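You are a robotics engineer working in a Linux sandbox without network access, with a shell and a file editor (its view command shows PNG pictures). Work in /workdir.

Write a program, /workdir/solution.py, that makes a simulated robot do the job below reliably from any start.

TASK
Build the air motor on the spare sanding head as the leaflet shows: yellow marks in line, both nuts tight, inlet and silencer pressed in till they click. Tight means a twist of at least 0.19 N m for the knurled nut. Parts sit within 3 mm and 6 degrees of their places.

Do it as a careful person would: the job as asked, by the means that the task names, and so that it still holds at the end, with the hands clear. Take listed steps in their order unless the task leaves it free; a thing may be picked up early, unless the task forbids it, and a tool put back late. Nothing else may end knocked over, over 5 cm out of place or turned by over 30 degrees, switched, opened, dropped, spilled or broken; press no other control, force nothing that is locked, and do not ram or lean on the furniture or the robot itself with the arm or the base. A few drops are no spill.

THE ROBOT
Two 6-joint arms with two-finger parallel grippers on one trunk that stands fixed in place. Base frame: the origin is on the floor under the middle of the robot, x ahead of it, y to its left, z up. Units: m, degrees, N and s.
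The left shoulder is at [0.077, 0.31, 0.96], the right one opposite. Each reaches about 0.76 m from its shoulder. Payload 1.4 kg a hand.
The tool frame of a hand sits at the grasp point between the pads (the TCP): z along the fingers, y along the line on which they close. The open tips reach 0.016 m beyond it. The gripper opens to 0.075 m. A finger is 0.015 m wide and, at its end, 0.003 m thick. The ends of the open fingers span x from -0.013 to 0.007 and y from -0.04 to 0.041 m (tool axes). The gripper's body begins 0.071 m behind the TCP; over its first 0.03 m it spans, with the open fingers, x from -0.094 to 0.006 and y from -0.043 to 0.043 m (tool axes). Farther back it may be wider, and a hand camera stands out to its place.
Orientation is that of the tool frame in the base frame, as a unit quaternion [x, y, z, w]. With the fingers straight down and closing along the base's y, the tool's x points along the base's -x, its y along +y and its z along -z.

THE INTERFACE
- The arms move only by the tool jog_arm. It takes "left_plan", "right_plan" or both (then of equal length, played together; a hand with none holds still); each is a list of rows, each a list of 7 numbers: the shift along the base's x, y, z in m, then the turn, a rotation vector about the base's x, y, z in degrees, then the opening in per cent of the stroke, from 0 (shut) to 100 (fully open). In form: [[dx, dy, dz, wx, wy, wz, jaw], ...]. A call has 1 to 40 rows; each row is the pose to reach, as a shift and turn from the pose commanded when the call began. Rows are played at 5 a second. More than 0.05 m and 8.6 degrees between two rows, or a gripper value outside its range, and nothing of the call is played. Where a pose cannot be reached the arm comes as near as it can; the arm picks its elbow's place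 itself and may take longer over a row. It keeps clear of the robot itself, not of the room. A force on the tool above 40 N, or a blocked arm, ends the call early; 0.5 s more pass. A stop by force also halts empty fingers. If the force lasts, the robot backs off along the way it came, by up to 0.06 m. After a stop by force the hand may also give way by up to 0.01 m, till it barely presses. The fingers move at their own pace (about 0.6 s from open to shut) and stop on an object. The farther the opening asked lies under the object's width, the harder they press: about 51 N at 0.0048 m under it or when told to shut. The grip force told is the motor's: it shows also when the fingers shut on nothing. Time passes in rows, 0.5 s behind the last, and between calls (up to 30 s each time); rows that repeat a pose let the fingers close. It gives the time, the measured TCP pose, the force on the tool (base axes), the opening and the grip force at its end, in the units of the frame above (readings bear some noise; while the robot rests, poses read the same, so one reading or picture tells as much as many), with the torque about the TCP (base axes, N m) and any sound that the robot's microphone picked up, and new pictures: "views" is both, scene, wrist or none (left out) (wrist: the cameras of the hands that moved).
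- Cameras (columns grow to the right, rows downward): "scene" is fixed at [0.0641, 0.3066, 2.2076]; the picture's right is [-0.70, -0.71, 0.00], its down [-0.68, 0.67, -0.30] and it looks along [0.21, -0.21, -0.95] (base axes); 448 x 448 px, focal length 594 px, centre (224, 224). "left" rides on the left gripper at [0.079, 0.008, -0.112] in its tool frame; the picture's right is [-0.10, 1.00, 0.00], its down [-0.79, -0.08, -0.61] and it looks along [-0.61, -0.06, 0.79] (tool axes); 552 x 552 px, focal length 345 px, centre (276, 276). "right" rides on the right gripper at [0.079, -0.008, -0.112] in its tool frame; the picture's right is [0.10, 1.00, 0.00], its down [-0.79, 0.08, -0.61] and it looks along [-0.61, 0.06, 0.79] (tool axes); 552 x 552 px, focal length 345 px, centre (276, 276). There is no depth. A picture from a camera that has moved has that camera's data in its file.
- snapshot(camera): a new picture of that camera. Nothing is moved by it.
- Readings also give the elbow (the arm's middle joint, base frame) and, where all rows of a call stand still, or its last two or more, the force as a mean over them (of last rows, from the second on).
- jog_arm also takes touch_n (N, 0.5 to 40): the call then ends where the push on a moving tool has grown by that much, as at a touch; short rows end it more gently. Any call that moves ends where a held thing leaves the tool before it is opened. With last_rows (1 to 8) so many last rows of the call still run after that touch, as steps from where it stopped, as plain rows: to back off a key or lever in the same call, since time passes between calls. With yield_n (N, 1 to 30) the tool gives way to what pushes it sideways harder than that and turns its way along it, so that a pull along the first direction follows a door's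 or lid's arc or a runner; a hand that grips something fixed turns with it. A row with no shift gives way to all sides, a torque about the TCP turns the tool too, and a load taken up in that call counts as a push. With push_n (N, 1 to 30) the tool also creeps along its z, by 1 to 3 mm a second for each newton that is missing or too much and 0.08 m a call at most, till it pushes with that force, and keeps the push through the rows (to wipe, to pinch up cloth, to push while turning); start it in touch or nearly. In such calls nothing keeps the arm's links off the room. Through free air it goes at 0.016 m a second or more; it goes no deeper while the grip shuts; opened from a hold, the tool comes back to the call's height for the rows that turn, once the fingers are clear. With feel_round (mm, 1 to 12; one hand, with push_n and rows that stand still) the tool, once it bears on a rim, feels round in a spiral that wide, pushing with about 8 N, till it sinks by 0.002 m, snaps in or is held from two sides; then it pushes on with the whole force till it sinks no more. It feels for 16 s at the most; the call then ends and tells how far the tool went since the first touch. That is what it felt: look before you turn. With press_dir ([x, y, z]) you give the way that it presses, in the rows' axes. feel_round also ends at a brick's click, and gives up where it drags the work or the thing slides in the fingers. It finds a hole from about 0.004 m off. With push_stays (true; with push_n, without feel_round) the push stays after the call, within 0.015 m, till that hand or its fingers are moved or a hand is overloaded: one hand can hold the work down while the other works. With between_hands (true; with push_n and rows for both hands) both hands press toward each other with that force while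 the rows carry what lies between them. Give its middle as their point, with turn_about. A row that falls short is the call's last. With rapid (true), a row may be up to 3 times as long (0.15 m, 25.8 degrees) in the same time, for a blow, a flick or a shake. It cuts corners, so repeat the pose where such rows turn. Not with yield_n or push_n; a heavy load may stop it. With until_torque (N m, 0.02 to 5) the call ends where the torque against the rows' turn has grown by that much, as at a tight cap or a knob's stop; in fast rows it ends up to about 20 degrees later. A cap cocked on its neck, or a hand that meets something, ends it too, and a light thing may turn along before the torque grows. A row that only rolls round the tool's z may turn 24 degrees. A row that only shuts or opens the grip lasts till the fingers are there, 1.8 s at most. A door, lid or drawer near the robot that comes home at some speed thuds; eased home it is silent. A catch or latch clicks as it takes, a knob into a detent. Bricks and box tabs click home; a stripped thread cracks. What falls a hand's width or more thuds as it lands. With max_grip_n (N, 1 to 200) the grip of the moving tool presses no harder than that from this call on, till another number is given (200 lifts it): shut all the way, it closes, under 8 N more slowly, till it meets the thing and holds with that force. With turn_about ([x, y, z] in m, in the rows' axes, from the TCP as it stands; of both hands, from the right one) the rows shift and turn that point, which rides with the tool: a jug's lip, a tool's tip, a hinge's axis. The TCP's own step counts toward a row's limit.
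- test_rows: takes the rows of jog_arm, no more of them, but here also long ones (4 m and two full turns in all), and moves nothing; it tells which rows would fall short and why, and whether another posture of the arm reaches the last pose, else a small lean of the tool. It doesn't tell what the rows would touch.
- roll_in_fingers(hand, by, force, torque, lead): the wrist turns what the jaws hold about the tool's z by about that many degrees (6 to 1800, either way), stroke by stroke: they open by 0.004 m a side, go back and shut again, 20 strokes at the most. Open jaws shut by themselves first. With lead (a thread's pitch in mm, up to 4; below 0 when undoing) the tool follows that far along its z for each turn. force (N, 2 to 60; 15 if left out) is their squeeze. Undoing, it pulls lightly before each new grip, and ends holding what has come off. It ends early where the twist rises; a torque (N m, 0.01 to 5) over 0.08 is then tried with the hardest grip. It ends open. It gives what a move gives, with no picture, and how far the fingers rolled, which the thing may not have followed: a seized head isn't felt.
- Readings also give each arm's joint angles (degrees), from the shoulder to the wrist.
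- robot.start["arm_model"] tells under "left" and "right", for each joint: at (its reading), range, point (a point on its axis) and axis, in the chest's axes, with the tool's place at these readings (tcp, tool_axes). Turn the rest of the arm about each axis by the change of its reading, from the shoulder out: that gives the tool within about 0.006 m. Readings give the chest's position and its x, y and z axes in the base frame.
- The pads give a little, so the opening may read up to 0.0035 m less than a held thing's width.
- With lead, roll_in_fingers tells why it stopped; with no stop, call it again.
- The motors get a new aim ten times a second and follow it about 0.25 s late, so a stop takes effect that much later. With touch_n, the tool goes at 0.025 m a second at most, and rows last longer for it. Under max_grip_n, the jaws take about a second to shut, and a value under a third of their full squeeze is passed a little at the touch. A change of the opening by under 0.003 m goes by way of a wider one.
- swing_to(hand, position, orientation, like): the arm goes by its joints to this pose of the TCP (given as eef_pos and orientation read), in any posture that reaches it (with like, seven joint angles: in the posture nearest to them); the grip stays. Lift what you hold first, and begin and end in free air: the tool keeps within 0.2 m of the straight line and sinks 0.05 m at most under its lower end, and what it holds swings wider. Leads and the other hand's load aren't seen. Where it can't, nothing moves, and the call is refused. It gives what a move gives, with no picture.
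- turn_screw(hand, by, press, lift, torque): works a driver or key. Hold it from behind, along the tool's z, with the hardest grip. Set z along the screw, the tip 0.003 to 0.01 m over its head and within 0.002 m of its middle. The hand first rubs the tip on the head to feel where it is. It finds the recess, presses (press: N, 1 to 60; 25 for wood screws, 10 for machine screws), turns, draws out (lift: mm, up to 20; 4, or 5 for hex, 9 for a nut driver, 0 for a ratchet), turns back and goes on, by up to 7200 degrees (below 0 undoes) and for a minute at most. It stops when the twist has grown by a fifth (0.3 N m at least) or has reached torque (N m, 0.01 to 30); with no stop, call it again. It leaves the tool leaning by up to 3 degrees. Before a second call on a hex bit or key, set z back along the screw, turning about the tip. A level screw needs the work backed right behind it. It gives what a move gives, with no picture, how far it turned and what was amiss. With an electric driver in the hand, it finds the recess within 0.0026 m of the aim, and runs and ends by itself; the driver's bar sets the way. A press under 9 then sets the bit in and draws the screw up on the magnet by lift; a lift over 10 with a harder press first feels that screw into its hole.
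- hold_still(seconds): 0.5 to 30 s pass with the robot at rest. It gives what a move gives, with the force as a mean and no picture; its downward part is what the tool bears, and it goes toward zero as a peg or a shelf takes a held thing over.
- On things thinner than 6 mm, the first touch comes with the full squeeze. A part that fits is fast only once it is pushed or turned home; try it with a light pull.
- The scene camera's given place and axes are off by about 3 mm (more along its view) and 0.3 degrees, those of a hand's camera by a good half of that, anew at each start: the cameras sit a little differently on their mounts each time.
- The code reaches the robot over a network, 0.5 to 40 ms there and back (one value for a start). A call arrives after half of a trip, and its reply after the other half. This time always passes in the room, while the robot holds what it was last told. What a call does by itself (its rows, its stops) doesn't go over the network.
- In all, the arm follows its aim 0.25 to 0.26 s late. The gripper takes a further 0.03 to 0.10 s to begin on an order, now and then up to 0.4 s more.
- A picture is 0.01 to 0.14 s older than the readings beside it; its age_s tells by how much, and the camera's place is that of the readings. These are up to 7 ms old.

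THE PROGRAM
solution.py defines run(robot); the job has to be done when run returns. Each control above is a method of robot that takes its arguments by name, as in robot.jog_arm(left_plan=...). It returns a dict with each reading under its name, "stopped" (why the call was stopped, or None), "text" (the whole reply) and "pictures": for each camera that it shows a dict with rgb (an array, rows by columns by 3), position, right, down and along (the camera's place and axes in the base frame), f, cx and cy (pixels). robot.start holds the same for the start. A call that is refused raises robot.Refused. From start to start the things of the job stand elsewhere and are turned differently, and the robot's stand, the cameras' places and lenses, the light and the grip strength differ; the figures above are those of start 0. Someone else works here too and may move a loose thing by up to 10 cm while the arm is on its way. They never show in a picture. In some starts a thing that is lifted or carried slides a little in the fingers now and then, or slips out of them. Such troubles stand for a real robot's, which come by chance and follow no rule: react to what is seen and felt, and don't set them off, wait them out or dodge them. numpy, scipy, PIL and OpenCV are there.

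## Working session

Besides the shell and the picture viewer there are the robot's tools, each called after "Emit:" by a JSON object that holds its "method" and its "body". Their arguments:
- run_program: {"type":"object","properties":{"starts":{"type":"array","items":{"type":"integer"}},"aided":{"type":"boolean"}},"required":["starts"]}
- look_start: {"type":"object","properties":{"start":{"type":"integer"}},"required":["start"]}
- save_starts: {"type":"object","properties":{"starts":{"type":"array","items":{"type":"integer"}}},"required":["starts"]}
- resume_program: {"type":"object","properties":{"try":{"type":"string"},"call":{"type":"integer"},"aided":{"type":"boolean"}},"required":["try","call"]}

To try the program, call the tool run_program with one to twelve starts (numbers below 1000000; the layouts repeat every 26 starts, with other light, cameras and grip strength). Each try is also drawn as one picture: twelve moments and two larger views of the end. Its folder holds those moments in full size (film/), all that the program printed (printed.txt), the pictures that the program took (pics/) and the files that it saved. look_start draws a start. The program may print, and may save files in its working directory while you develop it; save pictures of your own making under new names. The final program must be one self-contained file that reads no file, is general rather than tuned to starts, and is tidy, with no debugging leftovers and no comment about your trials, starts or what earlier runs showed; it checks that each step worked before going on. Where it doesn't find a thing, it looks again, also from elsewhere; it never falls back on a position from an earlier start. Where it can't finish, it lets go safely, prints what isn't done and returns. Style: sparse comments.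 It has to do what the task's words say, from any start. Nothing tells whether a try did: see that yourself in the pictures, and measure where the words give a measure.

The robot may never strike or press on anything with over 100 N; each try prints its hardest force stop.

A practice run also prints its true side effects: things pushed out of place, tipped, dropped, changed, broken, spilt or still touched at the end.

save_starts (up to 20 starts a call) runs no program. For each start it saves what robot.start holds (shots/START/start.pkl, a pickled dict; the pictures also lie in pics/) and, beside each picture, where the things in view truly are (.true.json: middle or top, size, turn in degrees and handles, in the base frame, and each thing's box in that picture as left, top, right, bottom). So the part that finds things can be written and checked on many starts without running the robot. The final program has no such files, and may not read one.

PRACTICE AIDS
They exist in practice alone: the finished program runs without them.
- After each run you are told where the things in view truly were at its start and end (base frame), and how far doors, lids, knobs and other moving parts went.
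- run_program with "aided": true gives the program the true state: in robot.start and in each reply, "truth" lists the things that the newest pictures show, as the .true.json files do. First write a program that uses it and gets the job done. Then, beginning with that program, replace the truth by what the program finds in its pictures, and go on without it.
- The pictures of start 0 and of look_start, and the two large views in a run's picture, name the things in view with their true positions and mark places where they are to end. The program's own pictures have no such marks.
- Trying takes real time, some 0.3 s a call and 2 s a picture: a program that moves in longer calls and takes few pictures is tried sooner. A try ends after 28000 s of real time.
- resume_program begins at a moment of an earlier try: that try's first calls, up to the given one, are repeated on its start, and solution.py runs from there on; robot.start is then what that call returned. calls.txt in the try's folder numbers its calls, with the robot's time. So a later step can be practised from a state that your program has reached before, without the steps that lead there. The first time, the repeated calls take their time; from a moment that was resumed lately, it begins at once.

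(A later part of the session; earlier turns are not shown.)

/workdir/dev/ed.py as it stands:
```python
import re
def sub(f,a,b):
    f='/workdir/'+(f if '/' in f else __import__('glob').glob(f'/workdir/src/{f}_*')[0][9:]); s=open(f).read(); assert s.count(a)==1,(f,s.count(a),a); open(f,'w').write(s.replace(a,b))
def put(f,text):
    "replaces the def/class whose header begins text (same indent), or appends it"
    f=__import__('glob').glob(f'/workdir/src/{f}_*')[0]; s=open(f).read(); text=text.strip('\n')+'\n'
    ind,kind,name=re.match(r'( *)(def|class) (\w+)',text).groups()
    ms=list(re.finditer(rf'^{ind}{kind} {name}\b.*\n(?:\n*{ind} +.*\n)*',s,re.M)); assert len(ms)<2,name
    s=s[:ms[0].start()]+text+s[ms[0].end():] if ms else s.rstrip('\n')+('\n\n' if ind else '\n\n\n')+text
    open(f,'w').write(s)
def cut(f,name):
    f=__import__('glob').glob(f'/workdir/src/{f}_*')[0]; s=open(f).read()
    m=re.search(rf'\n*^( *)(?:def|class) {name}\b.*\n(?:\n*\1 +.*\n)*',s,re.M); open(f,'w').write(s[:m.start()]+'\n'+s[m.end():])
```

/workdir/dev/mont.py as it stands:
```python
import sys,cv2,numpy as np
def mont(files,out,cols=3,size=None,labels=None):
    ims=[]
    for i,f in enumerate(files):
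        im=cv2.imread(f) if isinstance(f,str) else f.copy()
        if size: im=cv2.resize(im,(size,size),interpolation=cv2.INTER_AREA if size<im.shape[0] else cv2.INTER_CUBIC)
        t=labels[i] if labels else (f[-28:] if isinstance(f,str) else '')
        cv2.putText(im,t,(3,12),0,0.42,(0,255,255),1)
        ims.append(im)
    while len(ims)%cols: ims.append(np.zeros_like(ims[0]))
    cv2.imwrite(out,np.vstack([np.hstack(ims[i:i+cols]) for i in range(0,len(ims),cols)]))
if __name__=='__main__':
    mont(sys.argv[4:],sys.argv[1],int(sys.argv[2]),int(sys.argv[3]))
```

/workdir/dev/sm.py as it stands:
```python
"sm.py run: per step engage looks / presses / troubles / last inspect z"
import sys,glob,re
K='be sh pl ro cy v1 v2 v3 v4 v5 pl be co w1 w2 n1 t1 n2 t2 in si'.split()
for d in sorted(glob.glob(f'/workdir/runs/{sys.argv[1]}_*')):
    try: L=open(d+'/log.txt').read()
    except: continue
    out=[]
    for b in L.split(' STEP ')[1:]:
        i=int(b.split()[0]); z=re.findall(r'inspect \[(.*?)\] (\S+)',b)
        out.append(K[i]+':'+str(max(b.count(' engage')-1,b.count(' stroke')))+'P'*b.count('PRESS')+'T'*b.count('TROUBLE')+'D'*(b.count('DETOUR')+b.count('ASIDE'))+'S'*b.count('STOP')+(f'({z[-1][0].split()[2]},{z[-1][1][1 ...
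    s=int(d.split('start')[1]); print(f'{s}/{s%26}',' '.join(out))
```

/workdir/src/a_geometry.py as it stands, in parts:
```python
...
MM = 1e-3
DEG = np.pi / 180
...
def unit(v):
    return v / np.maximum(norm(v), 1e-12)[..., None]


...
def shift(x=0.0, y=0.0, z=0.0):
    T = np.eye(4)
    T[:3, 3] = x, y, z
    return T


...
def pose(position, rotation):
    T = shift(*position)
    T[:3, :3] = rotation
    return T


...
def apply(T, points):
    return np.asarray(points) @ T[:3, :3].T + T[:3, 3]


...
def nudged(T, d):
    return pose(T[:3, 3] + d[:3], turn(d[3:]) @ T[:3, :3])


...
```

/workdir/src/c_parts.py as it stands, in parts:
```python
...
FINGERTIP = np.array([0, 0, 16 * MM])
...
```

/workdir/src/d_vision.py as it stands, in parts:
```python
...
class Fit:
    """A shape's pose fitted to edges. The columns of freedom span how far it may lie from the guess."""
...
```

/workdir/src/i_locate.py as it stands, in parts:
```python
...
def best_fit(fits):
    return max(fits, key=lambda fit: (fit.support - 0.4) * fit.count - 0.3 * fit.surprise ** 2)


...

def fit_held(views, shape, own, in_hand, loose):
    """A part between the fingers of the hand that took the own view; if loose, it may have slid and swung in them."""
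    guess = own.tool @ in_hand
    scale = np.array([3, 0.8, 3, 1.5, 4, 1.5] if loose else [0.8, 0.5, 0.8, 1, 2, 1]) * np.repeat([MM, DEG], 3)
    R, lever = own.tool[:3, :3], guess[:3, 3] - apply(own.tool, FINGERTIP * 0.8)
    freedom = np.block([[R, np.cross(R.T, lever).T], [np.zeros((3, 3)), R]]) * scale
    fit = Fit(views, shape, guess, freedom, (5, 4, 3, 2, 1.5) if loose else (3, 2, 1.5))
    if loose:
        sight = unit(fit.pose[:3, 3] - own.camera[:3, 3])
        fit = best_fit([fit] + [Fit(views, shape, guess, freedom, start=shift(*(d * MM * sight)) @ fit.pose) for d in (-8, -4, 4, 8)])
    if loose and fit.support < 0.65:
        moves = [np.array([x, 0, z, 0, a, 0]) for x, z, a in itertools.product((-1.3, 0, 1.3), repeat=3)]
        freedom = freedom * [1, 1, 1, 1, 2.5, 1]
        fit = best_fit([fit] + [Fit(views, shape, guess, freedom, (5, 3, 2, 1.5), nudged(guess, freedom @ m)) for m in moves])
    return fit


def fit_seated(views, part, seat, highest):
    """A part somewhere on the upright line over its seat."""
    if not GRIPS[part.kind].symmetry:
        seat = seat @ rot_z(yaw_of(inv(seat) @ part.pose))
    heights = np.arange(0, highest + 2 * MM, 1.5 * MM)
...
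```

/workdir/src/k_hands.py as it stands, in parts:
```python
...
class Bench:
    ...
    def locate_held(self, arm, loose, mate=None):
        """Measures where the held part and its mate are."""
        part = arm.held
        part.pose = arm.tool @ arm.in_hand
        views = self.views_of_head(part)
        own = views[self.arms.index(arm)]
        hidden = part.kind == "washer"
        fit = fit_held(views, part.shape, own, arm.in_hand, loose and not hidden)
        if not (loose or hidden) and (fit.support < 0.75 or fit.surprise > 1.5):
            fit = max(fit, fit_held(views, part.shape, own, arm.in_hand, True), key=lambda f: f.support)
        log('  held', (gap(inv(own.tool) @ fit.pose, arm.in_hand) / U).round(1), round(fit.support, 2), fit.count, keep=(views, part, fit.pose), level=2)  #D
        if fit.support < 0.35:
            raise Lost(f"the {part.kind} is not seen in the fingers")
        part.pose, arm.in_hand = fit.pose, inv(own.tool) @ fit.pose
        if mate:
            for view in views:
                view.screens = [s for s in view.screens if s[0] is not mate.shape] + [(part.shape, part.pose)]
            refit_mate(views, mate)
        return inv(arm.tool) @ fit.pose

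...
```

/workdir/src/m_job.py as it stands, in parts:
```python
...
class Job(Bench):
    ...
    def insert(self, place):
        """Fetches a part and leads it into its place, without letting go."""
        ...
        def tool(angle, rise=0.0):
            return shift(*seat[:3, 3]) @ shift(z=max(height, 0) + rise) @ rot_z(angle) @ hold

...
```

```bash
cd /workdir; cat src/d_vision.py; grep -n "STEP 1[3-7]" runs/032_start71/log.txt
```

```text
# ---------------------------------------------------------------- pictures

CAMERA_MOUNT = {
    "left": pose([0.079, 0.0077, -0.1125], turn([-0.4964, -0.5475, 1.6013])),
    "right": pose([0.079, -0.0077, -0.1125], turn([-0.5336, -0.4839, 1.4151])),
}


def sample(image, pixels):
    grid = pixels.astype(np.float32)
    return cv2.remap(image, grid[..., 0], grid[..., 1], cv2.INTER_LINEAR, borderMode=cv2.BORDER_REPLICATE)


def change(difference, tint):
    return norm(difference) if tint is None else np.sqrt(norm(difference) * np.maximum(2 * difference @ tint, 0))


class View:
    """A hand camera's picture, with the pose that the camera truly had."""

    def __init__(self, picture, camera, mount, opening):
        self.rgb, self.focal = picture["rgb"], picture["f"]
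        self.centre = np.array([picture["cx"], picture["cy"]]) - 0.5
        self.camera, self.mount, self.hand = camera, mount, hand_shape(opening)
        self.screens = []

    @property
    def tool(self):
        return self.camera @ inv(self.mount)

    def tones(self):
        return cv2.GaussianBlur(np.sqrt(self.rgb.astype(np.float32) + 8), (0, 0), 0.6)

    def clear(self):
        """The pixels that the camera's own hand leaves free."""
        hand = self.covered([apply(self.tool, corners) for corners in self.hand.pieces + [box((-94, 8), (-47, 47), (-56, -88))]], 12)
        return np.pad(~hand[3:-3, 3:-3], 3)

    def covered(self, bodies, border):
        """The pixels on and round convex bodies, each given by its corners."""
        mask = np.zeros(self.rgb.shape[:2], np.uint8)
        for corners in bodies:
            corners = corners[(corners - self.camera[:3, 3]) @ self.camera[:3, 2] > 0.02]
            if len(corners):
                hull = cv2.convexHull(np.round(self.project(corners)).astype(np.int32))
                cv2.fillConvexPoly(mask, hull, 1)
                cv2.polylines(mask, [hull], True, 1, border)
        return mask > 0

    def project(self, points, camera=None):
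        camera = self.camera if camera is None else camera
        local = (points - camera[:3, 3]) @ camera[:3, :3]
        return self.centre + self.focal * local[..., :2] / np.maximum(local[..., 2:], 1e-3)

    def rays(self, pixels):
        flat = (np.asarray(pixels) - self.centre) / self.focal
        return unit(np.concatenate([flat, np.ones_like(flat[..., :1])], -1) @ self.camera[:3, :3].T)

    def on_level(self, pixels, z):
        rays = self.rays(pixels)
        return self.camera[:3, 3] + rays * (z - self.camera[2, 3]) / np.minimum(rays[..., 2:], -1e-3)

    def shows(self, points, of=None):
        seen = (np.abs(self.project(points) - self.centre) < self.centre - 3).all(1)
        for shape, T in ([(self.hand, self.tool)] if self.hand else []) + self.screens:
            if seen.any() and shape is not of:
                into = inv(T)
                seen[seen] = ~shape.hides(apply(into, self.camera[:3, 3]), apply(into, points[seen]), -0.2 * MM)
        return seen

    def edges(self, shape, T):
        """The shape's edge points in sight (its own frame), their pixels and their normals in the picture."""
        local, tangents = shape.edges(apply(inv(T), self.camera[:3, 3]))
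        seen = self.shows(apply(T, local), shape)
        local, tangents = local[seen], tangents[seen]
        pixels = self.project(apply(T, local))
        along = unit(self.project(apply(T, local + 1e-4 * tangents)) - pixels)
        normals = along[:, ::-1] * [1, -1]
        outward = ((pixels - self.project(apply(T, shape.centre))) * normals).sum(1, keepdims=True) >= 0
        return local, pixels, np.where(outward, normals, -normals)

    def contrast(self, pixels, normals, offsets, tint):
        """How sharply the picture changes across each edge, at offsets along its normal."""
        along = normals[:, None, ::-1] * [1, -1]
        line = pixels[:, None] + offsets[:, None] * normals[:, None]
        a, b, c, d = (sample(self.tones, line + i * 0.6 * normals[:, None] + j * along)
                      for i, j in ((1, 0.7), (1, -0.7), (-1, 0.7), (-1, -0.7)))
        return np.maximum(change(c + d - a - b, tint) / 2.4 - 0.25 * norm(a - b + c - d), 0)

    def find_edges(self, pixels, normals, reach, tint=None):
        """For each edge point the offset of the likeliest edge near it, and how far to trust that."""
        offsets = np.arange(-np.ceil(2 * reach) - 1, np.ceil(2 * reach) + 2) / 2
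        strength = self.contrast(pixels, normals, offsets, tint)
        left, middle, right = strength[:, :-2], strength[:, 1:-1], strength[:, 2:]
        merit = np.sqrt(middle) * ((middle >= left) & (middle > right)) * np.exp(-0.8 * (offsets[1:-1] / reach) ** 2)
        best = np.arange(len(pixels)), merit.argmax(1)
        fine = 0.25 * (left[best] - right[best]) / np.minimum(left[best] + right[best] - 2 * middle[best], -1e-6)
        trust = np.clip((middle[best] - 0.12) / 0.4, 0, 1) * (merit[best] > 0)
        return offsets[1:-1][best[1]] + np.clip(fine, -0.3, 0.3), trust


def edge_scores(views, shape, T, moves):
    """How well the shape's edges lie on edges of the pictures after each move (x, y, z, yaw)."""
    total, count = np.zeros(len(moves)), 0
    for view in views:
        local, _, normals = view.edges(shape, T)
        if len(local) < 6:
            continue
        stride = 1 + len(local) // 120
        arms, normals = local[::stride] @ T[:3, :3].T, normals[::stride]
        points = T[:3, 3] + moves[:, None, :3] + arms + moves[:, None, 3:] * np.cross(UP, arms)
        pixels, along = view.project(points), normals[:, ::-1] * [1, -1]
        across, lengthwise = (sample(view.tones, pixels - d) - sample(view.tones, pixels + d) for d in (normals, along))
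        strength = np.maximum(change(across, shape.tint) - 1.2 * norm(lengthwise), 0)
        total += (strength / (strength + 0.8)).sum(1)
        count += len(arms)
    return total / max(count, 1)


def search(views, shape, T, radius, step):
    """The best level shift of the shape within the radius, and its score."""
    ticks = np.arange(-int(radius / step), int(radius / step) + 1) * step
    moves = np.array([(x, y, 0, 0) for x in ticks for y in ticks if np.hypot(x, y) <= radius])
    scores = edge_scores(views, shape, T, moves)
    best = np.argmax(scores * (1 - 0.1 * (norm(moves) / radius) ** 2))
    return shift(*moves[best, :3]) @ T, scores[best]


def pixel_jacobian(view, points, pivot):
    """How the points' pixels move when they shift and turn about the pivot."""
    R = view.camera[:3, :3]
    local = (points - view.camera[:3, 3]) @ R
    slopes = view.focal / local[:, 2, None, None] * (R.T[:2] - (local[:, :2] / local[:, 2:])[:, :, None] * R.T[2])
    return np.concatenate([slopes, np.cross((points - pivot)[:, None], slopes)], axis=2)


class Fit:
    """A shape's pose fitted to edges. The columns of freedom span how far it may lie from the guess."""

    def __init__(self, views, shape, guess, freedom, reaches=(4, 3, 2, 1.5), start=None, marks=None):
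        self.pose = guess if start is None else start
        x = np.linalg.lstsq(freedom, gap(self.pose, guess), rcond=None)[0]
        self.support, self.count, information = 0.0, 0, np.eye(len(x))
        for reach in reaches:
            J, error, trust = self.measure(views, shape, reach, marks)
            self.count = len(error)
            if self.count < 6:
                break
            J, step = J @ freedom, np.zeros(len(x))
            for scale in (reach / 2, reach / 3, reach / 4):
                weight = trust / (1 + ((error - J @ step) / scale) ** 2) ** 1.5
                information = J.T @ (weight[:, None] * J) + np.eye(len(x))
                step = np.linalg.solve(information, J.T @ (weight * error) - x)
            x = x + step
            self.pose = nudged(guess, freedom @ x)
            self.support = np.mean(np.minimum(2 * trust, 1) * (np.abs(error - J @ step) < 0.9))
        self.covariance = freedom @ np.linalg.inv(information) @ freedom.T
        self.surprise = norm(x)

    def measure(self, views, shape, reach, marks):
        rows, pivot = [np.zeros((0, 8))], self.pose[:3, 3]
        for view in views:
            local, pixels, normals = view.edges(shape, self.pose)
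            if len(local):
                J = np.einsum("ni,nij->nj", normals, pixel_jacobian(view, apply(self.pose, local), pivot))
                rows.append(np.column_stack([J, *view.find_edges(pixels, normals, reach, shape.tint)]))
        if marks:
            points = apply(self.pose, [point for point, _ in marks])
            error = np.array([pixel for _, pixel in marks]) - views[0].project(points)
            J = pixel_jacobian(views[0], points, pivot).reshape(-1, 6)
            rows.append(np.column_stack([J, error.ravel(), np.full(len(J), 40.0)]))
        rows = np.vstack(rows)
        return rows[:, :6], rows[:, 6], rows[:, 7]


def spread(level, height, tilt, yaw):
    """Freedom of a pose, in millimetres and degrees."""
    return np.diag([level * MM, level * MM, height * MM, tilt * DEG, tilt * DEG, yaw * DEG]) + 1e-9 * np.eye(6)
496:0 573 STEP 13 1247 None
549:0 632 STEP 14 1343 None
574:0 656 STEP 15 1376 None
596:0 681 STEP 16 1424 None
638:0 839 STEP 17 1715 None
```

```bash
cd /workdir; cat dev/show.py dev/lib.py; python3 dev/sm.py 032
```

```text
"show.py run n... [pad=] [size=]: overlays of kept views"
from lib import *
o=dict(pad=1.6,size=300,cols=4,raw=0); o.update({k:float(v) for k,v in (x.split('=') for x in sys.argv if '=' in x)}); ims=[]; lab=[]; run=sys.argv[1]
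for n in [x for x in sys.argv[2:] if '=' not in x]:
    if 'start' in n: run=n; continue
    views,kind,T0,T,_,H=kept(run,n)
    for v in views:
        c=v.project(apply(T,SHAPES[kind].cloud)); b=(*(c.max(0)+c.min(0))/2,min(np.ptp(c,axis=0).max()/2*o['pad'],300))
        ims.append(overlay(v,[(SHAPES[kind],T if not o['raw'] else shift(z=9)),(HEAD,H if not o['raw'] else shift(z=9))],int(o['size']),box=b)); lab.append(n+v.arm.hand[0])
mont(ims,'/workdir/view/a.png',min(int(o['cols']),len(ims)),labels=lab)
import os
os.environ['OPENBLAS_NUM_THREADS']='1'
import sys,glob,pickle,time,json
sys.path.insert(0,'/workdir/dev')
from mont import mont
if os.path.exists('/workdir/view/a.png') and not os.environ.get('BG'): os.remove('/workdir/view/a.png')
for _f in sorted(glob.glob('/workdir/src/*.py')): exec(compile(open(_f).read(),_f,'exec'))
np.set_printoptions(suppress=True,linewidth=200)
def campose(p): return pose(p['position'],Rotation.from_matrix(np.c_[p['right'],p['down'],p['along']]).as_matrix())
def overlay(view,items,size=400,pad=1.25,gamma=.7,box=None):
    px=[view.edges(s,T)[1] for s,T in items]; a=px[0] if len(px[0]) else view.project(items[0][1][None,:3,3])
    c=(a.max(0)+a.min(0))/2; r=max((a.max(0)-a.min(0)).max()/2*pad,14)
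    if box is not None: c,r=np.array(box[:2],float),box[2]
    k=size/(2*r); M=np.array([[-k,0,size/2+k*c[0]],[0,-k,size/2+k*c[1]]])
    im=cv2.warpAffine((255*(view.rgb[...,::-1]/255.)**gamma).astype('u1'),M,(size,size),flags=cv2.INTER_CUBIC)
    for a,col in zip(px,[(0,0,255),(0,255,255),(255,0,255),(255,255,0)]*9):
        for u in a: cv2.circle(im,tuple(np.round((M@np.r_[u,1])*16).astype(int)),14,col,-1,cv2.LINE_AA,4)
    return im
def tune(make,par,obs,freedom,free=None,iters=5,marks=None):
    "fit shape parameters; obs: list of [views,T]"
    par=dict(par); keys=free or list(par)
    for it in range(iters):
        sh=make(**par); A=np.eye(len(keys))*2; b=np.zeros(len(keys)); reach=max(1.5,4-it)
        alt=[make(**{**par,k:par[k]+1e-5}) for k in keys]; sup=[]
        for n,o in enumerate(obs):
            f=Fit(o[0],sh,o[1],freedom,start=o[2] if len(o)>2 else None,reaches=(reach,reach),marks=marks[n] if marks else None); o[2:]=[f.pose]; T=f.pose; sup.append(f.support)
            rows=[]
            for v in o[0]:
                local,px,nr=v.edges(sh,T)
                if len(local)<5: continue
                e,w=v.find_edges(px,nr,reach); w=w/(1+(e/(reach/3))**2)
                PJ=np.einsum('ni,nij->nj',nr,pixel_jacobian(v,apply(T,local),T[:3,3])); cols=[]
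                for s2 in alt:
                    l2=s2.edges(apply(inv(T),v.camera[:3,3]))[0]
                    from scipy.spatial import cKDTree
                    d,i=cKDTree(l2).query(local); dl=(l2[i]-local)*(d<1e-6)[:,None]/1e-5
                    cols.append((PJ[:,:3]*(dl@T[:3,:3].T)).sum(1))
                rows.append(np.column_stack([PJ@freedom*(0 if marks else 1),*cols,e,w]))
            if not rows: continue
            R=np.vstack(rows); J=R[:,:-2]; H=J.T@(R[:,-1:]*J); g=J.T@(R[:,-1]*R[:,-2]); S=H[6:,:6]@np.linalg.inv(H[:6,:6]+np.eye(6))
            A+=H[6:,6:]-S@H[:6,6:]; b+=g[6:]
        d=np.clip(np.linalg.solve(A,b)*1.3,-2,2)
        for k,x in zip(keys,d): par[k]=round(par[k]+x,3)+1.1e-4
    print({k:round(float(v),2) for k,v in par.items()},'support',np.round(np.percentile(sup,[0,50]),2))
    return par
class FakeRobot:
    def __init__(s,reply): s.start=reply
    def snapshot(s,camera): return {'pictures':{camera:s.pic}}
def logview(a,e):
    a.note(e['reply']); a.command,a.sag=e['command'],e['sag']; a.robot.pic=e['p']; v=a.view(); v.tag=e['tag']; return v
U=np.r_[[MM]*3,[DEG]*3]
def surveys(): return {int(d.split('start')[1]):d for d in sorted(glob.glob('/workdir/runs/01[0-3]_start*')) if os.path.exists(d+'/log.pkl')}
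def loadlog(d): return [e for e in pickle.load(open(d+'/log.pkl','rb')) if e['h']!='scene']
NAMES={'ball bearing':'bearing','motor shaft':'shaft','end plate':'plate','rotor':'rotor','motor cylinder':'cylinder','vane':'vane','motor cover':'cover','washer':'washer','knurled nut':'nut','air inlet':'inlet','silencer':'silencer','vane block':'block','parts board':'board'}
def truths(log):
    out={}
    for e in log:
        for t in e.get('truth') or []:
            if t['name'] in NAMES: out[(t['name'],*t['centre'])]=(NAMES[t['name']],shift(*t['centre'][:2],t['foot_top_z'][0])@rot_z((t['yaw']+90)*DEG))
    return list(out.values())
exec(compile(open('/workdir/dev/harness.py').read(),'harness','exec'))
def kept(run,n): return pickle.load(open(f'/workdir/runs/{run}/k{n}.pkl','rb'))

def traces(run):
    f=open(f'/workdir/runs/{run}/trace.pkl','rb'); R=[]
    while 1:
        try: R.append(pickle.load(f))
        except EOFError: return R
def scatter(pts,size=(420,330),xs=1,ys=.5):
    "pts: x,y,colour,marker"
    P=np.array(pts,float); lo,hi=P[:,:2].min(0),P[:,:2].max(0); lo,hi=lo-.05*(hi-lo),hi+.05*(hi-lo); im=np.full((size[1],size[0],3),255,'u1')
    f=lambda x,y:(int((x-lo[0])/(hi[0]-lo[0])*size[0]),int((hi[1]-y)/(hi[1]-lo[1])*size[1]))
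    for x in np.arange(np.ceil(lo[0]/xs),hi[0]/xs)*xs: cv2.line(im,f(x,lo[1]),f(x,hi[1]),(210,)*3); cv2.putText(im,f'{x:g}',(f(x,0)[0],size[1]-3),0,.35,(0,0,0))
    for y in np.arange(np.ceil(lo[1]/ys),hi[1]/ys)*ys: cv2.line(im,f(lo[0],y),f(hi[0],y),(210,)*3); cv2.putText(im,f'{y:g}',(1,f(0,y)[1]),0,.35,(0,0,0))
    for x,y,c,m in P: cv2.drawMarker(im,f(x,y),[(0,0,0),(0,0,255),(0,160,0),(255,0,0),(255,0,255),(0,160,255)][int(c)],[0,1,3,4][int(m)],6)
    return im
def job_at(run,n):
    "the Job of the last checkpoint before call n"
    cks=[(int(f.split('_')[-1][:-4]),f) for f in glob.glob(f'/workdir/runs/{run}/ck*')]
    return pickle.load(open(max(c for c in cks if c[0]<=n)[1],'rb'))[0]
def walk(run,a,b,rows=()):
    J=job_at(run,a)
    for r in traces(run):
        if a<=r['n']<=b:
            arm=[x for x in J.arms if x.hand==r['h']][0]; arm.note(r['reply']); arm.command=r['c'][-1]; arm.force=r['force']; arm.force_point=r['fp']
            tip=lambda T:(apply(inv(J.head)@T,FINGERTIP)/MM).round(1)
            print(r['n'],r['h'][0],r['by'],len(r['c']),tip(arm.tool),(arm.q/DEG).round().astype(int),r['w'][:3],round(r['width']/MM,1),(r['reply']['stopped'] or '')[:30])
            if r['n'] in rows:
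                for c in r['c']: print('    ',tip(arm.forward(c+arm.error(c+arm.offset))),(c/DEG).round().astype(int))
def picview(f,opening=.002):
    p=json.load(open(f[:-3]+'json')); p['rgb']=cv2.imread(f)[...,::-1].copy(); h='left' if 'left' in f else 'right'
    if 'f' not in p: print(p.keys())
    return View(p,campose(p),CAMERA_MOUNT[h],opening)
52/0 be:1 sh:1 pl:1 ro:2 cy:1 v1:1 v2:43PPPPTTTTT(4.7,.29)
54/2 be:1 sh:1T pl:1D ro:1 cy:1D(0.2,.51) v1:1 v2:3PPPPPPPPPPPPPPPTTTS v3:4PPPPPPPPPPPPPPPPPPPPPPPPTTTTSSSSSSS(4.7,.42)
57/5 be:1T sh:1 pl:1(1.7,.91) ro:1 cy:1D v1:2 v2:1 v3:2 v4:1 v5:7T pl:1TTS be:1 co:1 w1:1 w2:1 n1:1 t1:15 n2:1 t2:15 in:1 si:1
59/7 be:1 sh:1 pl:1 ro:1 cy:1 v1:1 v2:2(1.,.5) v3:12PPT(-1.5,.45) v4:6 v5:0TTTT
60/8 be:1 sh:1 pl:1 ro:1 cy:1TTT v1:41TTTTS
61/9 be:1 sh:1(1.1,.83) pl:1 ro:1 cy:1 v1:4 v2:12TTTT
62/10 be:1 sh:1 pl:1TT ro:1 cy:1 v1:2 v2:3(1.1,.74) v3:1 v4:1 v5:1 pl:1TTD be:3 co:1D w1:1 w2:1 n1:1 t1:17 n2:1 t2:16 in:1 si:1
63/11 be:1 sh:1 pl:1(1.7,.98) ro:1 cy:1D v1:3(1.1,.9) v2:1 v3:3(1.3,.73) v4:2D(1.7,.59) v5:3T pl:1TTTDDS be:1 co:1 w1:2 w2:1 n1:2TS t1:15 n2:1 t2:16 in:1 si:1
64/12 be:1 sh:1 pl:1 ro:1 cy:1D v1:2 v2:2(0.9,.59) v3:16PTTTD(-1.3,.64) v4:13PPPPPPPPPPPPPPPTTTTTTT(6.7,.3)
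65/13 be:0TTTT
67/15 be:1 sh:1 pl:1 ro:1 cy:1TTD v1:5 v2:54PPPPPPPPPTTTTTT(4.9,.26)
71/19 be:1 sh:1 pl:1 ro:1 cy:1TD v1:1(1.1,.78) v2:1(1.2,.64) v3:22T(1.3,.75) v4:2(1.2,.8) v5:1T(1.,.82) pl:1 be:2 co:1D w1:6TTT(1.1,.42) w2:1 n1:1T t1:22(-2.,.83) n2:2 t2:18 in:1 si:1
```

```bash
cd /workdir; dev/lg 032_start71 573 656 2 | grep -v " land" | cut -c1-150; for s in 57 62 63; do a=$(grep "STEP 13 " runs/032_start$s/log.txt | cut -d' ' -f2); b=$(grep "STEP 15 " runs/032_start$s/log.txt | cut -d' ' -f2); echo $s; dev/lg 032_start$s $a $b 2 | grep -E "held|engage|inspect|width"; done
```

```text
573 inspect [-.3 .3 .4 -.1 .1 -.1] .79 473
573 STEP 13 1247 None
573 FETCH washer [.316 -.35 .756] right 1.69 pitch 30
575 relocate washer [.6 .1 0 .5 .3 0] .98 48
577 relocate washer [.3 .3 0 -.6 0 0] .98 48
577 pick miss [1.5 .4 -1.7] [-.8 -.1 0]
579 relocate washer [-.2 0 0 -.1 .2 0] .94 48
579 pick miss [-.7 1. -.8] [-.2 .1 .1]
580 width 16.4 11.8
586 held [.1 .1 -.1 0 -.4 0] .91 48
586 engage [1.4 .2 -5.3 0 -.1 0]
589 held [.7 .2 .4 0 -.2 0] .33 39
589 TROUBLE the washer is not seen in the fingers
597 held [.2 .1 -.1 0 0 0] .25 54
597 TROUBLE the washer is not seen in the fingers
605 held [.3 .1 .2 0 -.3 0] .28 53
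605 TROUBLE the washer is not seen in the fingers
613 held [.1 .1 .3 0 -.2 0] .37 56
613 engage [2.2 2.9 -2.7 .5 -.5 0]
616 held [-.1 -.2 -.1 0 .2 0] .38 56
616 engage [2.3 3.2 3.3 1. -.4 0]
620 held [-.3 0 -.4 0 .4 0] .39 41
620 engage [3.4 3.6 4.2 1.2 -1.2 0]
622 slide [-.9 -2.4 5.3 -.2 .1 -.1] 0
624 slide [-2.3 -.1 4.7 -.1 0 .1] 0
629 inspect [-.3 .1 1.8 -.2 0 .1] .4 75
632 inspect [.1 .2 1.1 -.3 .1 .1] .42 38
632 STEP 14 1343 None
632 FETCH washer [.314 -.307 .757] right 1.76 pitch -25
634 relocate washer [.2 -.2 0 -.1 0 0] 1.0 48
636 relocate washer [0 -.1 0 0 0 0] 1.0 48
636 pick miss [.5 .8 -3.5] [-.3 .1 .5]
638 relocate washer [0 0 0 0 0 0] 1.0 48
638 pick miss [.4 .6 -.9] [-.3 0 .5]
639 pick miss [.4 0 1.] [-.1 0 .4]
640 width 15.7 12.4
646 held [.6 .1 .1 0 -.4 0] .92 67
646 engage [-1.5 1.2 -12.1 .4 .2 0]
650 held [.7 0 .1 0 .2 0] .89 58
650 engage [.1 .5 7.1 .4 -.6 0]
651 slide [1.1 -.8 -.3 -.3 .1 -.1] 0
656 inspect [.4 .2 .3 0 .2 -.2] .94 81
656 STEP 15 1376 None
656 FETCH nut [.264 -.12 .74] left 1.89 pitch 20
57
538 inspect [-.3 .3 .6 -.2 .4 .1] .8 468
545 width 16.3 14.1
551 held [0 0 -.1 0 -.9 0] .74 51
551 engage [1.8 1.1 -5.3 -.3 .5 0]
554 held [.2 0 .6 .1 -.9 0] .74 47
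554 engage [-.4 .2 7.9 0 .8 0]
560 inspect [.2 .4 .3 -.2 -.3 -.1] .94 76
567 width 15.1 12.5
573 held [0 0 -.7 0 .1 0] .8 51
573 engage [2.3 -.3 -9.3 -.1 -.4 0]
576 held [.1 0 0 0 -.4 0] .74 42
576 engage [.3 .5 8.8 1.4 0 0]
582 inspect [-.1 0 .5 -.1 -.1 .5] .87 78
62
565 inspect [-.6 -.2 .3 0 .1 0] .78 468
572 width 15.3 8.8
578 held [-.5 0 -.2 0 .1 0] .88 57
578 engage [-.8 .3 -7.8 .1 0 0]
581 held [-.1 .1 .1 0 .1 0] .85 40
581 engage [-.4 -.7 8.7 .6 -.1 0]
587 inspect [.1 -.5 .4 .3 -.3 -.2] .97 77
595 width 15.4 11.8
601 held [-.3 .1 -.2 -.2 -.6 .1] .61 46
601 engage [-.5 -.2 -8.7 -.6 .3 0]
604 held [.1 .1 -.6 -.1 .3 .1] .78 36
604 engage [.4 -.2 8. .3 -.7 0]
610 inspect [.1 -.1 .2 .7 -.4 -.1] .96 75
63
568 inspect [0 -.3 .8 -.9 -.1 .1] .75 224
575 width 14.9 13.4
581 held [-.1 .1 -.3 0 0 0] .58 45
581 engage [3.1 2. -8. .3 -.4 0]
584 held [.1 .1 -.2 0 -.3 0] .72 46
584 engage [2. 1.4 .5 .5 -.3 0]
588 held [.2 0 -.1 0 -.5 0] .72 43
588 engage [.1 .5 6.2 1. .4 0]
594 inspect [-.5 -.2 .4 .1 -.4 0] .87 79
601 width 15.1 6.2
606 held [0 0 0 -.1 -.4 0] .67 48
606 engage [.5 1.7 -7.8 .6 -.4 0]
609 held [0 .1 -.4 -.1 0 0] .75 49
609 engage [.3 -.1 4.5 0 -.1 0]
615 inspect [-.3 .1 .7 -.3 -.3 .1] .87 73
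```

```bash
cd /workdir/dev; python3 show.py 032_start71 586 589 613 629 pad=3 size=250
```

```text
(no output)
```

View /workdir/view/a.png

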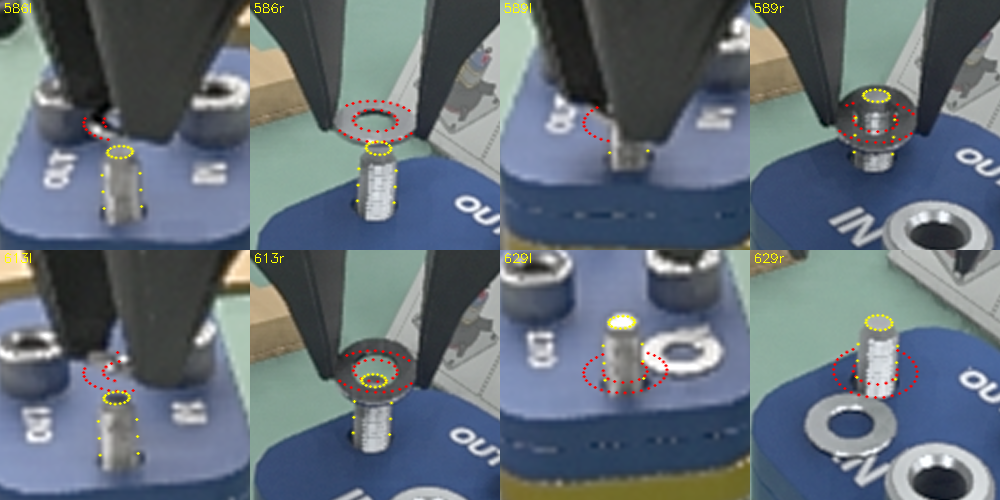

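```bash
cd /workdir; cat src/g_room.py src/jj_rake.py; cat dev/sv.py dev/det.py dev/dr.py
```

```text
# ---------------------------------------------------------------- keeping clear of things

# Balls round the hand's motor and camera, and coarser ones round its fingers: x, y, z and radius in the tool frame.
HAND_BALLS = np.array([[-44, 0, -115, 32], [-44, 0, -142, 32], [-44, 0, -170, 36], [15, 0, -135, 16], [45, 4, -135, 16],
                       [87, 8, -123, 31]]) * MM
FINGER_BALLS = np.array([[-3, 2, 4, 15], [-18, 8, -28, 28], [-20, 10, -70, 36], [-68, 10, -68, 36]]) * MM
# The beam that carries the arms, with the margin that the robot keeps from it: front, half width, bottom and top.
BEAM = 0.168, 0.445, 0.77, 0.882


class Thing:
    def __init__(self, kind, T, shape=None, built=False):
        self.kind, self.pose, self.shape, self.built = kind, T, shape or SHAPES[kind], built

    @property
    def middle(self):
        return apply(self.pose, self.shape.height / 2 * UP)

    @property
    def cloud(self):
        return apply(self.pose, self.shape.cloud)

    @property
    def guard(self):
        """The cloud, made wider for a fitting that stands free, as a touch would tip it over."""
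        wide = 1.6 if self.kind in FITTINGS and not self.built and not toppled(self.pose) else 1
        return apply(self.pose, self.shape.cloud * [wide, wide, 1])


def arm_balls(arm, q):
    """The tool's pose, and the centres and radii of balls that cover the arm from the palm back."""
    points, axes, T = chain(arm.hand, q)
    _, shoulder, elbow, wrist, knuckle, _ = points
    centres = np.vstack([apply(T, HAND_BALLS[:, :3] * [1, SIDE[arm.hand], 1]), knuckle + 0.03 * axes[4], knuckle + 0.062 * axes[4],
                         wrist + 0.05 * axes[4], wrist + np.outer([0, 0.2, 0.4, 0.6, 0.8, 1], elbow - wrist), (elbow + shoulder) / 2])
    return arm.base @ T, apply(arm.base, centres), np.r_[HAND_BALLS[:, 3], 0.036, 0.04, 0.03, np.full(7, 0.045)]


def finger_balls(T, opening):
    centres = FINGER_BALLS[:, :3] + [0, opening / 2, 0]
    return apply(T, np.vstack([centres, centres * [1, -1, 1]])), np.tile(FINGER_BALLS[:, 3], 2)


def room_from_beam(T, hand):
    x, y, z = apply(T, np.vstack([hand.corners, HAND_BALLS[:, :3]])).T
    outside = np.column_stack([x - BEAM[0], np.abs(y) - BEAM[1], np.maximum(BEAM[2] - z, z - BEAM[3])])
    radii = np.r_[np.zeros(len(hand.corners)), np.minimum(HAND_BALLS[:, 3], 0.022)]
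    return (norm(np.maximum(outside, 0)) + np.minimum(outside.max(1), 0) - radii).min()


class Space:
    """What one arm must keep clear of. Clearances are ratios: 1 is just enough for comfort, 0 is a touch."""

    def __init__(self, arm, things, walls, other_postures):
        self.arm, self.walls, other = arm, walls, arm.other
        self.cloud = np.vstack([thing.guard for thing in things])
        self.tree = cKDTree(self.cloud, balanced_tree=False)
        self.focus, self.nearby = np.zeros(3), None
        self.other_centres, self.other_radii = np.zeros((1, 3)), np.zeros(1)
        for q in other_postures:
            T, centres, radii = arm_balls(other, q)
            fingers, finger_radii = finger_balls(T, max(other.opening, other.width))
            self.other_centres = np.vstack([self.other_centres, centres, fingers])
            self.other_radii = np.r_[self.other_radii, np.r_[radii, finger_radii] + arm.berth]

    def near(self, point):
        if norm(point - self.focus) > 0.03:
            self.focus, self.nearby = point, self.cloud[self.tree.query_ball_point(point, 0.19)]
        return self.nearby

    def clearance(self, q, opening, footing=False):
        """With footing, what lies lower than the fingertips may be as close to them as it likes."""
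        T, centres, radii = arm_balls(self.arm, q)
        hand = hand_shape(opening)
        corners = apply(T, hand.corners)
        room = min((centres[:, 2] - radii).min(), corners[hand.corners[:, 2] < 0, 2].min() + 4 * MM) - TABLE_Z
        if room < 0:
            return room / (9 * MM)
        room = min(room, (self.tree.query(centres, distance_upper_bound=0.09)[0] - radii).min())
        fingers, finger_radii = finger_balls(T, opening)
        own = np.vstack([centres[:8], fingers])
        room = min(room, norm(own[:, None] - [arm_base(self.arm.hand), centres[-1]]).min() - 0.1)
        if own[:, 0].min() < 0.27:
            room = min(room, room_from_beam(forward(self.arm.hand, q - self.arm.offset), hand))
        centres, radii = np.vstack([centres, fingers]), np.r_[radii, finger_radii]
        room = min(room, (centres[:, :2] @ self.walls[:, :2].T + self.walls[:, 2] - radii[:, None]).min(),
                   (norm(centres[:, None] - self.other_centres) - radii[:, None] - self.other_radii).min() - 18 * MM)
        ratio = min(room / (9 * MM), 4.0)
        if ratio < 0:
            return ratio
        points = self.near(T[:3, 3])
        local = (points - T[:3, 3]) @ T[:3, :3]
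        close = (np.abs(local - [-0.044, 0, -0.042]) < [0.07, 0.045 + max(opening / 2, 0.02), 0.08]).all(1)
        if footing:
            close &= (points[:, 2] > corners[hand.corners[:, 2] > 0, 2].min() - 0.2 * MM) | (local[:, 2] < -0.02)
        local = local[close]
        if len(local):
            ratio = min(ratio, (hand.distance(local) / (1.2 * MM + 0.035 * norm(local - FINGERTIP))).min())
        return ratio

    def comfort(self, T, opening):
        """How good a tool pose is for working in, by reach and clearance; 0 or less is impossible."""
        q = self.arm.inverse(T)
        margin = self.arm.margin(q) / DEG
        if margin < 0:
            return -1.0
        clear = self.clearance(q, opening, footing=True)
        steady = np.interp(q[2] / DEG, (35, 50, 62, 75), (0.45, 0.62, 0.88, 1))
        sight = apply(T, np.linspace(0.7 * FINGERTIP, self.arm.mount[:3, 3], 20)[3:-2])
        steady *= np.interp(self.tree.query(sight, distance_upper_bound=0.012)[0].min(), (4 * MM, 9 * MM), (0.7, 1))
        return steady * min(clear, 0.7 + margin / 6, 2.0) * (1 - 0.15 * np.exp(-margin / 12) - 0.1 * np.exp(-max(clear, 0) / 2))

    def passage(self, q, opening):
        """The clearance on the move, which takes in the fingertips and what they hold."""
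        T = self.arm.forward(q)
        points = apply(T, FINGERTIP + np.outer([-0.5, 0.5], [0, opening, 0]))
        if self.arm.held:
            points = np.vstack([points, apply(T @ self.arm.in_hand, self.arm.held.shape.cloud[::7])])
        room = min(self.tree.query(points, distance_upper_bound=0.04)[0].min(), points[:, 2].min() - TABLE_Z)
        return min(room / (9 * MM), self.clearance(q, opening))

    def route(self, start, goal, opening, leeway):
        """Postures that lead from start to goal, lifted as far as needed; leeway is the clearance that may be given up."""
        def raised(q, by):
            return self.arm.reach(shift(z=by) @ self.arm.forward(q)) if by > 0 else q

        def free(q):
            tip = self.arm.forward(q)[:3, 3]
            need = min(2.5 - given_up, *(0.7 * min(c, 2.5) - 0.3 - given_up / 3 + norm((tip - end) / [0.02, 0.02, 0.08]) for c, end in ends))
            return self.passage(q, opening) >= need

        def passable(a, b):
            return all(map(free, self.arm.joint_path(a, b, 0.012)))

        ends = [(self.passage(q, opening), self.arm.forward(q)[:3, 3]) for q in (start, goal)]
        heights = np.array([end[2] for _, end in ends])
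        for given_up in np.arange(0, leeway + 0.1, 0.75):
            for level in (0, heights.max(), heights.max() + 0.04, max(heights.max() + 0.06, 0.97)):
                stops = [start, raised(start, level - heights[0]), raised(goal, level - heights[1]), goal] if level else [start, goal]
                if all(map(passable, stops, stops[1:])):
                    return stops
            stops = self.wander(start, goal, free)
            for k, stop in enumerate(stops):
                del stops[k + 1:next((n for n in range(len(stops) - 1, k + 1, -1) if passable(stop, stops[n])), 0)]
            if stops:
                return stops
        raise Failure(f"no free way for the {self.arm.hand} arm")

    def wander(self, start, goal, free):
        """Grows two trees of postures, from start and goal, till they meet. Returns the way through them, if any."""
        arm, chance = self.arm, np.random.default_rng(0)
        trees, corners = ([[start]], [[goal]]), np.array([start, goal, posture(arm, *REST)])
        for round_ in range(300):
            aim = chance.dirichlet((0.6, 0.6, 0.4)) @ corners + chance.normal([0, -10, 0, 0, 0, 0], [10, 12, 16, 20, 15, 20]) * DEG
            aim, branches = np.clip(aim, np.maximum(arm.low, corners.min(0) - [1, 1, 0.1, 1, 1, 1]), arm.high), {}
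            for side in (round_ % 2, 1 - round_ % 2):
                branch = min(trees[side], key=lambda b: norm((b[-1] - aim) * [4, 4, 3, 2, 1.5, 1]))
                steps = arm.joint_path(branch[-1], aim, 0.012)
                taken = list(itertools.takewhile(free, steps))
                branches[side] = branch + (taken[-1:] if len(taken) == len(steps) else taken[-3:-2])
                trees[side].append(branches[side])
                aim = branches[side][-1]
            if len(taken) == len(steps):
                return branches[0] + branches[1][-2::-1]
        return []


def screens(view, subject, things):
    """The shapes and poses of the things that may hide the subject in a view."""
    eye = view.camera[:3, 3]
    line = eye + np.linspace(0.1, 1, 20)[:, None] * (subject.middle - eye)
    return [(t.shape, t.pose) for t in things if t is not subject and t.kind != "leaflet"
            and norm(line - t.middle).min() < t.shape.reach + t.shape.height / 2 + subject.shape.reach + 0.02]
# ---------------------------------------------------------------- drawing far parts nearer

RAKE_REACH, RAKE_GAP, SUPPORT_RADIUS = 0.762, 9 * MM, 0.035


def distance_from(arm, point):
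    return norm((point - arm_base(arm.hand))[:2])


def graspable(space, kind, T, floor):
    return any(liking * best_pick(space, kind, T, hold).score > floor for hold, liking in holds(kind, toppled(T)))


def rake_goal(space, part, room):
    """The nearest pose in which the part can be grasped, with a clear lane to it."""
    here, half_width = part.pose[:3, 3], GRIPS[part.kind].width / 2 * MM
    for step in sorted(box(range(-200, 41, 15), range(-195, 200, 15), (0,)), key=norm):
        T = shift(*(here + step)) @ rot_z(heading(space.arm, here + step) + np.pi / 2)
        if (distance_from(space.arm, here + step) < 0.635 and room(here + np.outer(np.linspace(0.2, 1, 9), step)) > half_width + 0.012
                and room(apply(T, part.shape.cloud[::9])) > 0.015 and graspable(space, part.kind, T, 1.0)):
            return T
    raise Failure(f"there is no room to draw the {part.kind} nearer")


def pulls(arm, part, goal, room):
    """Straight pulls (from, to) against the part's rims; those come first that slide it nearest to the goal."""
    outline, normals = part.shape.solids[0].outline(9 * MM)
    hooks = [(point, normal, 0.06) for point, normal in zip(outline, normals)]
    for bore in (p for p in part.shape.prisms if not p.solid and p.radius > 0.02 and p.z0 > 0):
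        hooks += [(point, -normal, 0.12) for point, normal in zip(*bore.outline(6 * MM))]
    found, out = [], unit((part.pose[:3, 3] - arm_base(arm.hand)) * [1, 1, 0])
    tightest = min(0.01, room(apply(part.pose, outline)) - MM)
    for (point, normal, longest), angle in itertools.product(hooks, (-20, 0, 20)):
        T, start = part.pose, apply(part.pose, point + RAKE_GAP * normal)
        way = -(T @ rot_z(angle * DEG))[:3, :3] @ normal
        if way @ out > (0.3 if GRIPS[part.kind].symmetry else -0.6) or distance_from(arm, start) > RAKE_REACH:
            continue
        for length in np.arange(5 * MM, longest, 5 * MM):
            lever = T[:3, :3] @ point
            step = 5 * MM * (SUPPORT_RADIUS ** 2 * way + lever * (lever @ way)) / (SUPPORT_RADIUS ** 2 + lever @ lever)
            T = nudged(T, np.r_[step, np.cross(lever, step) / SUPPORT_RADIUS ** 2])
            if way @ T[:3, :3] @ normal > -0.85 or room(apply(T, outline)) < tightest:
                break
            left = np.hypot(flat_distance(T, goal), 0.05 * wrap(yaw_of(T) - yaw_of(goal), np.pi) * bool(GRIPS[part.kind].symmetry))
            found.append((left, start, start + (RAKE_GAP + length) * way))
            pulls.ends[(*found[-1][2],)] = T  #D
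    return [pull[1:] for pull in sorted(found, key=lambda pull: pull[0])]
pulls.ends = {}  #D


def rake_hold(space, points):
    """How the hand, lying on its side, reaches the far points with shut fingers as steeply as it can; None if it cannot."""
    best = 0.0, None
    for pitch, side, yaw in itertools.product(range(30, 71, 5), (1, -1), (12, -5, 30)):
        hold = tool_turn(heading(space.arm, points[0]) - side * yaw * DEG, pitch * DEG) @ rot_z(side * np.pi / 2) @ shift(*-FINGERTIP)
        postures = [space.arm.inverse(shift(*point) @ hold) for point in points]
        score = min(STEADY_ELBOW, *(q[2] for q in postures)) / DEG - pitch / 5
        if score > best[0] and min(map(space.arm.margin, postures)) > 0:
            clear = min(space.clearance(q, 0, footing=True) for q in postures)
            best = max(best, ((score + 20 * min(clear - 1.2, 0)) * (clear > 0.5), hold), key=lambda option: option[0])
    return best[1]
from lib import *
def survey_files(first=True):
    fs=sorted(glob.glob('/workdir/runs/*/survey.pkl' if first else '/workdir/runs/*/survey[0-9]*.pkl'))
    return list({f.split('start')[1]:f for f in fs}.values())
def load(f):
    if not f.startswith('/'): f=f'/workdir/runs/{f}'+('' if f.endswith('pkl') else '/survey.pkl')
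    views,head,truth=pickle.load(open(f,'rb'))[:3]
    ts=[]
    for t in true_things(truth)[::-1]:
        if not any(u.kind==t.kind and flat_distance(u.pose,t.pose)<.01 for u in ts): ts.append(t)
    return views,head,ts
"det.py [kinds] files: runs the detector on saved surveys"
from sv import *
def match(t,ts):
    c=[u for u in ts if u.kind==t.kind]
    if not c: return None,None
    u=min(c,key=lambda u:norm(u.middle-t.middle)); sym=GRIPS[t.kind].symmetry if t.kind in GRIPS else 360
    return (t.middle-u.middle)/MM,(wrap(yaw_of(t.pose)-yaw_of(u.pose),sym*DEG)/DEG if sym else 0)
def one(f):
    views,head,ts=load(f); t0=time.time(); C=Chart(views); C.add(Thing('head',head,HEAD)); out=[]
    A=[]
    for k in STOCK: C.find(k,STOCK[k][0]); A+=C.all
    off=np.median([d for d,a in [match(t,ts) for t in C.things] if d is not None],0)
    for m,t in A:
        d,a=match(t,ts); out.append((f,t.kind,m,t in C.things,None if d is None else d-off,a,t.why,t.pose,getattr(t,'mark',0)))
    return out,time.time()-t0,C.grid[C.table][:,1].max()-head[1,3]
if __name__=='__main__':
    import multiprocessing as mp
    R=mp.Pool(2).map(one,sys.argv[1:] or survey_files()); pickle.dump(R,open('det.pkl','wb')); print(np.round([r[1] for r in R]),np.round([r[2] for r in R],3))
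from lib import *
R=[x for r in pickle.load(open('det.pkl','rb')) for x in r[0]]
good=lambda x:x[4] is not None and norm(x[4])<(50 if x[1]=='leaflet' else 9) and abs(x[5])<15 and (tilt_of(x[7])<1.2)
for k in STOCK:
    X=[x for x in R if x[1]==k]; T=[x for x in X if x[3] and good(x)]; F=[x for x in X if x[4] is not None and norm(x[4])>50]
    p=lambda v,q=(0,10,50):np.percentile(v,q).round(2) if len(v) else '-'
    print(k,len(T),'/',STOCK[k][0]*len({x[0] for x in R}),'merit',p([x[2] for x in T]),'sup',p([x[6][1] for x in T],(0,50)),'resp',p([x[6][3] for x in T],(0,50)),'err',p([norm(x[4]) for x in T],(50,100)),'| false',p([x[2] for x in F],(90,100)),'sup',p([x[6][1] for x in F],(90,100)),'resp',p([x[6][3] for x in F],(90,100)),*(['mark',p([x[8] for x in T])] if k in MARKS else []))
    for x in [x for x in X if x[3] and not good(x) and x[4] is not None][:6]: print('    BAD',x[0].split('/')[-2] if '/' in x[0] else x[0],round(x[2],2),x[4] is not None and x[4].round(),x[5] and round(x[5]),np.round(x[6],2),x[7][:3,3].round(3),round(tilt_of(x[7])/DEG))
    for f in {x[0] for x in R}:
        if sum(x[3] for x in X if x[0]==f)<STOCK[k][0]:
            print('    MISS',f.split('/')[-2] if '/' in f else f,[(round(x[2],2),x[4] is not None and x[4].round(),np.round(x[6],2)) for x in sorted([x for x in X if x[0]==f and not x[3]],key=lambda x:norm(x[4]) if x[4] is not None else 0)[:1]])
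```

```bash
cd /workdir/dev; cat > /tmp/e.py <<'EOF'
import sys; sys.path.insert(0,'/workdir/dev')
from ed import *
put('i','''
def fit_held(views, shape, own, in_hand, loose):
    """A part between the fingers of the hand that took the own view; if loose, it may have slid and swung in them."""
    guess, R = own.tool @ in_hand, own.tool[:3, :3]
    lever = guess[:3, 3] - apply(own.tool, FINGERTIP * 0.8)
    axes = np.block([[R * MM, np.cross(R.T, lever).T * DEG], [np.zeros((3, 3)), R * DEG]])
    flat = shape.height < 3 * MM
    if flat or not loose:
        fit = Fit(views, shape, guess, axes * [0.8, 0.5, 0.8, 1, 2, 1], (3, 2, 1.5))
    else:
        freedom = axes * [3, 0.8, 3, 1.5, 4, 1.5]
        fit = Fit(views, shape, guess, freedom, (5, 4, 3, 2, 1.5))
        sight = unit(fit.pose[:3, 3] - own.camera[:3, 3])
        fit = best_fit([fit] + [Fit(views, shape, guess, freedom, start=shift(*(d * MM * sight)) @ fit.pose) for d in (-8, -4, 4, 8)])
    for swings in ((-13, 0, 13), (-55, -41, -27, 27, 41, 55)):
        if loose and fit.support < 0.65 - 0.002 * max(swings) * (not flat):
            freedom, slides = axes * [3 - 2 * flat, 0.8, 3 - 2 * flat, 1.5, 0.7 * max(swings), 1.5], (0,) if flat else (-4, 0, 4)
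            starts = [nudged(guess, axes @ [x, 0, z, 0, a, 0]) for x, z, a in itertools.product(slides, slides, swings)]
            fit = best_fit([fit] + [Fit(views, shape, guess, freedom, (5, 3, 2, 1.5), start) for start in starts])
    return fit
''')
sub('k','''        hidden = part.kind == "washer"
        fit = fit_held(views, part.shape, own, arm.in_hand, loose and not hidden)
        if not (loose or hidden) and (fit.support < 0.75 or fit.surprise > 1.5):''','''        fit = fit_held(views, part.shape, own, arm.in_hand, loose)
        if not loose and (fit.support < 0.75 or fit.surprise > 1.5):''')
EOF
python3 /tmp/e.py; sed -n 30,120p ../src/a_geometry.py
```

```text
def norm(v):
    return np.linalg.norm(v, axis=-1)


def unit(v):
    return v / np.maximum(norm(v), 1e-12)[..., None]


def wrap(angle, period=2 * np.pi):
    return (angle + period / 2) % period - period / 2


def shift(x=0.0, y=0.0, z=0.0):
    T = np.eye(4)
    T[:3, 3] = x, y, z
    return T


def rot_x(a):
    c, s = np.cos(a), np.sin(a)
    return np.array([[1, 0, 0, 0], [0, c, -s, 0], [0, s, c, 0], [0, 0, 0, 1.0]])


def rot_y(a):
    c, s = np.cos(a), np.sin(a)
    return np.array([[c, 0, s, 0], [0, 1, 0, 0], [-s, 0, c, 0], [0, 0, 0, 1.0]])


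def rot_z(a):
    c, s = np.cos(a), np.sin(a)
    return np.array([[c, -s, 0, 0], [s, c, 0, 0], [0, 0, 1, 0], [0, 0, 0, 1.0]])


def pose(position, rotation):
    T = shift(*position)
    T[:3, :3] = rotation
    return T


def inv(T):
    return pose(-T[:3, :3].T @ T[:3, 3], T[:3, :3].T)


def apply(T, points):
    return np.asarray(points) @ T[:3, :3].T + T[:3, 3]


def turn(rotvec):
    return cv2.Rodrigues(np.asarray(rotvec, float))[0]


def nudged(T, d):
    return pose(T[:3, 3] + d[:3], turn(d[3:]) @ T[:3, :3])


def turned_about(T, pivot, rotvec):
    R = turn(rotvec)
    return pose(pivot + R @ (T[:3, 3] - pivot), R @ T[:3, :3])


def gap(A, B):
    """The shift and turn, in base axes, that lead from pose B to pose A."""
    return np.r_[A[:3, 3] - B[:3, 3], Rotation.from_matrix(A[:3, :3] @ B[:3, :3].T).as_rotvec()]


def yaw_of(T):
    return np.arctan2(T[1, 0], T[0, 0])


def upright(T):
    return shift(*T[:3, 3]) @ rot_z(yaw_of(T))


def tilt_of(T):
    return np.arccos(np.clip(T[2, 2], -1, 1))


def toppled(T):
    return bool(T[2, 2] < 0.5)


def flat_distance(A, B):
    return norm(A[:2, 3] - B[:2, 3])


# ---------------------------------------------------------------- kinematics

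UPPER_ARM, FOREARM, WRIST_LINK = 0.264, np.hypot(0.06, 0.245), 0.074
ELBOW_BEND = np.arctan2(0.06, 0.245)
TCP_OFFSET = np.array([0.044, 0.0, 0.1663])
DOWN = rot_y(np.pi)
```

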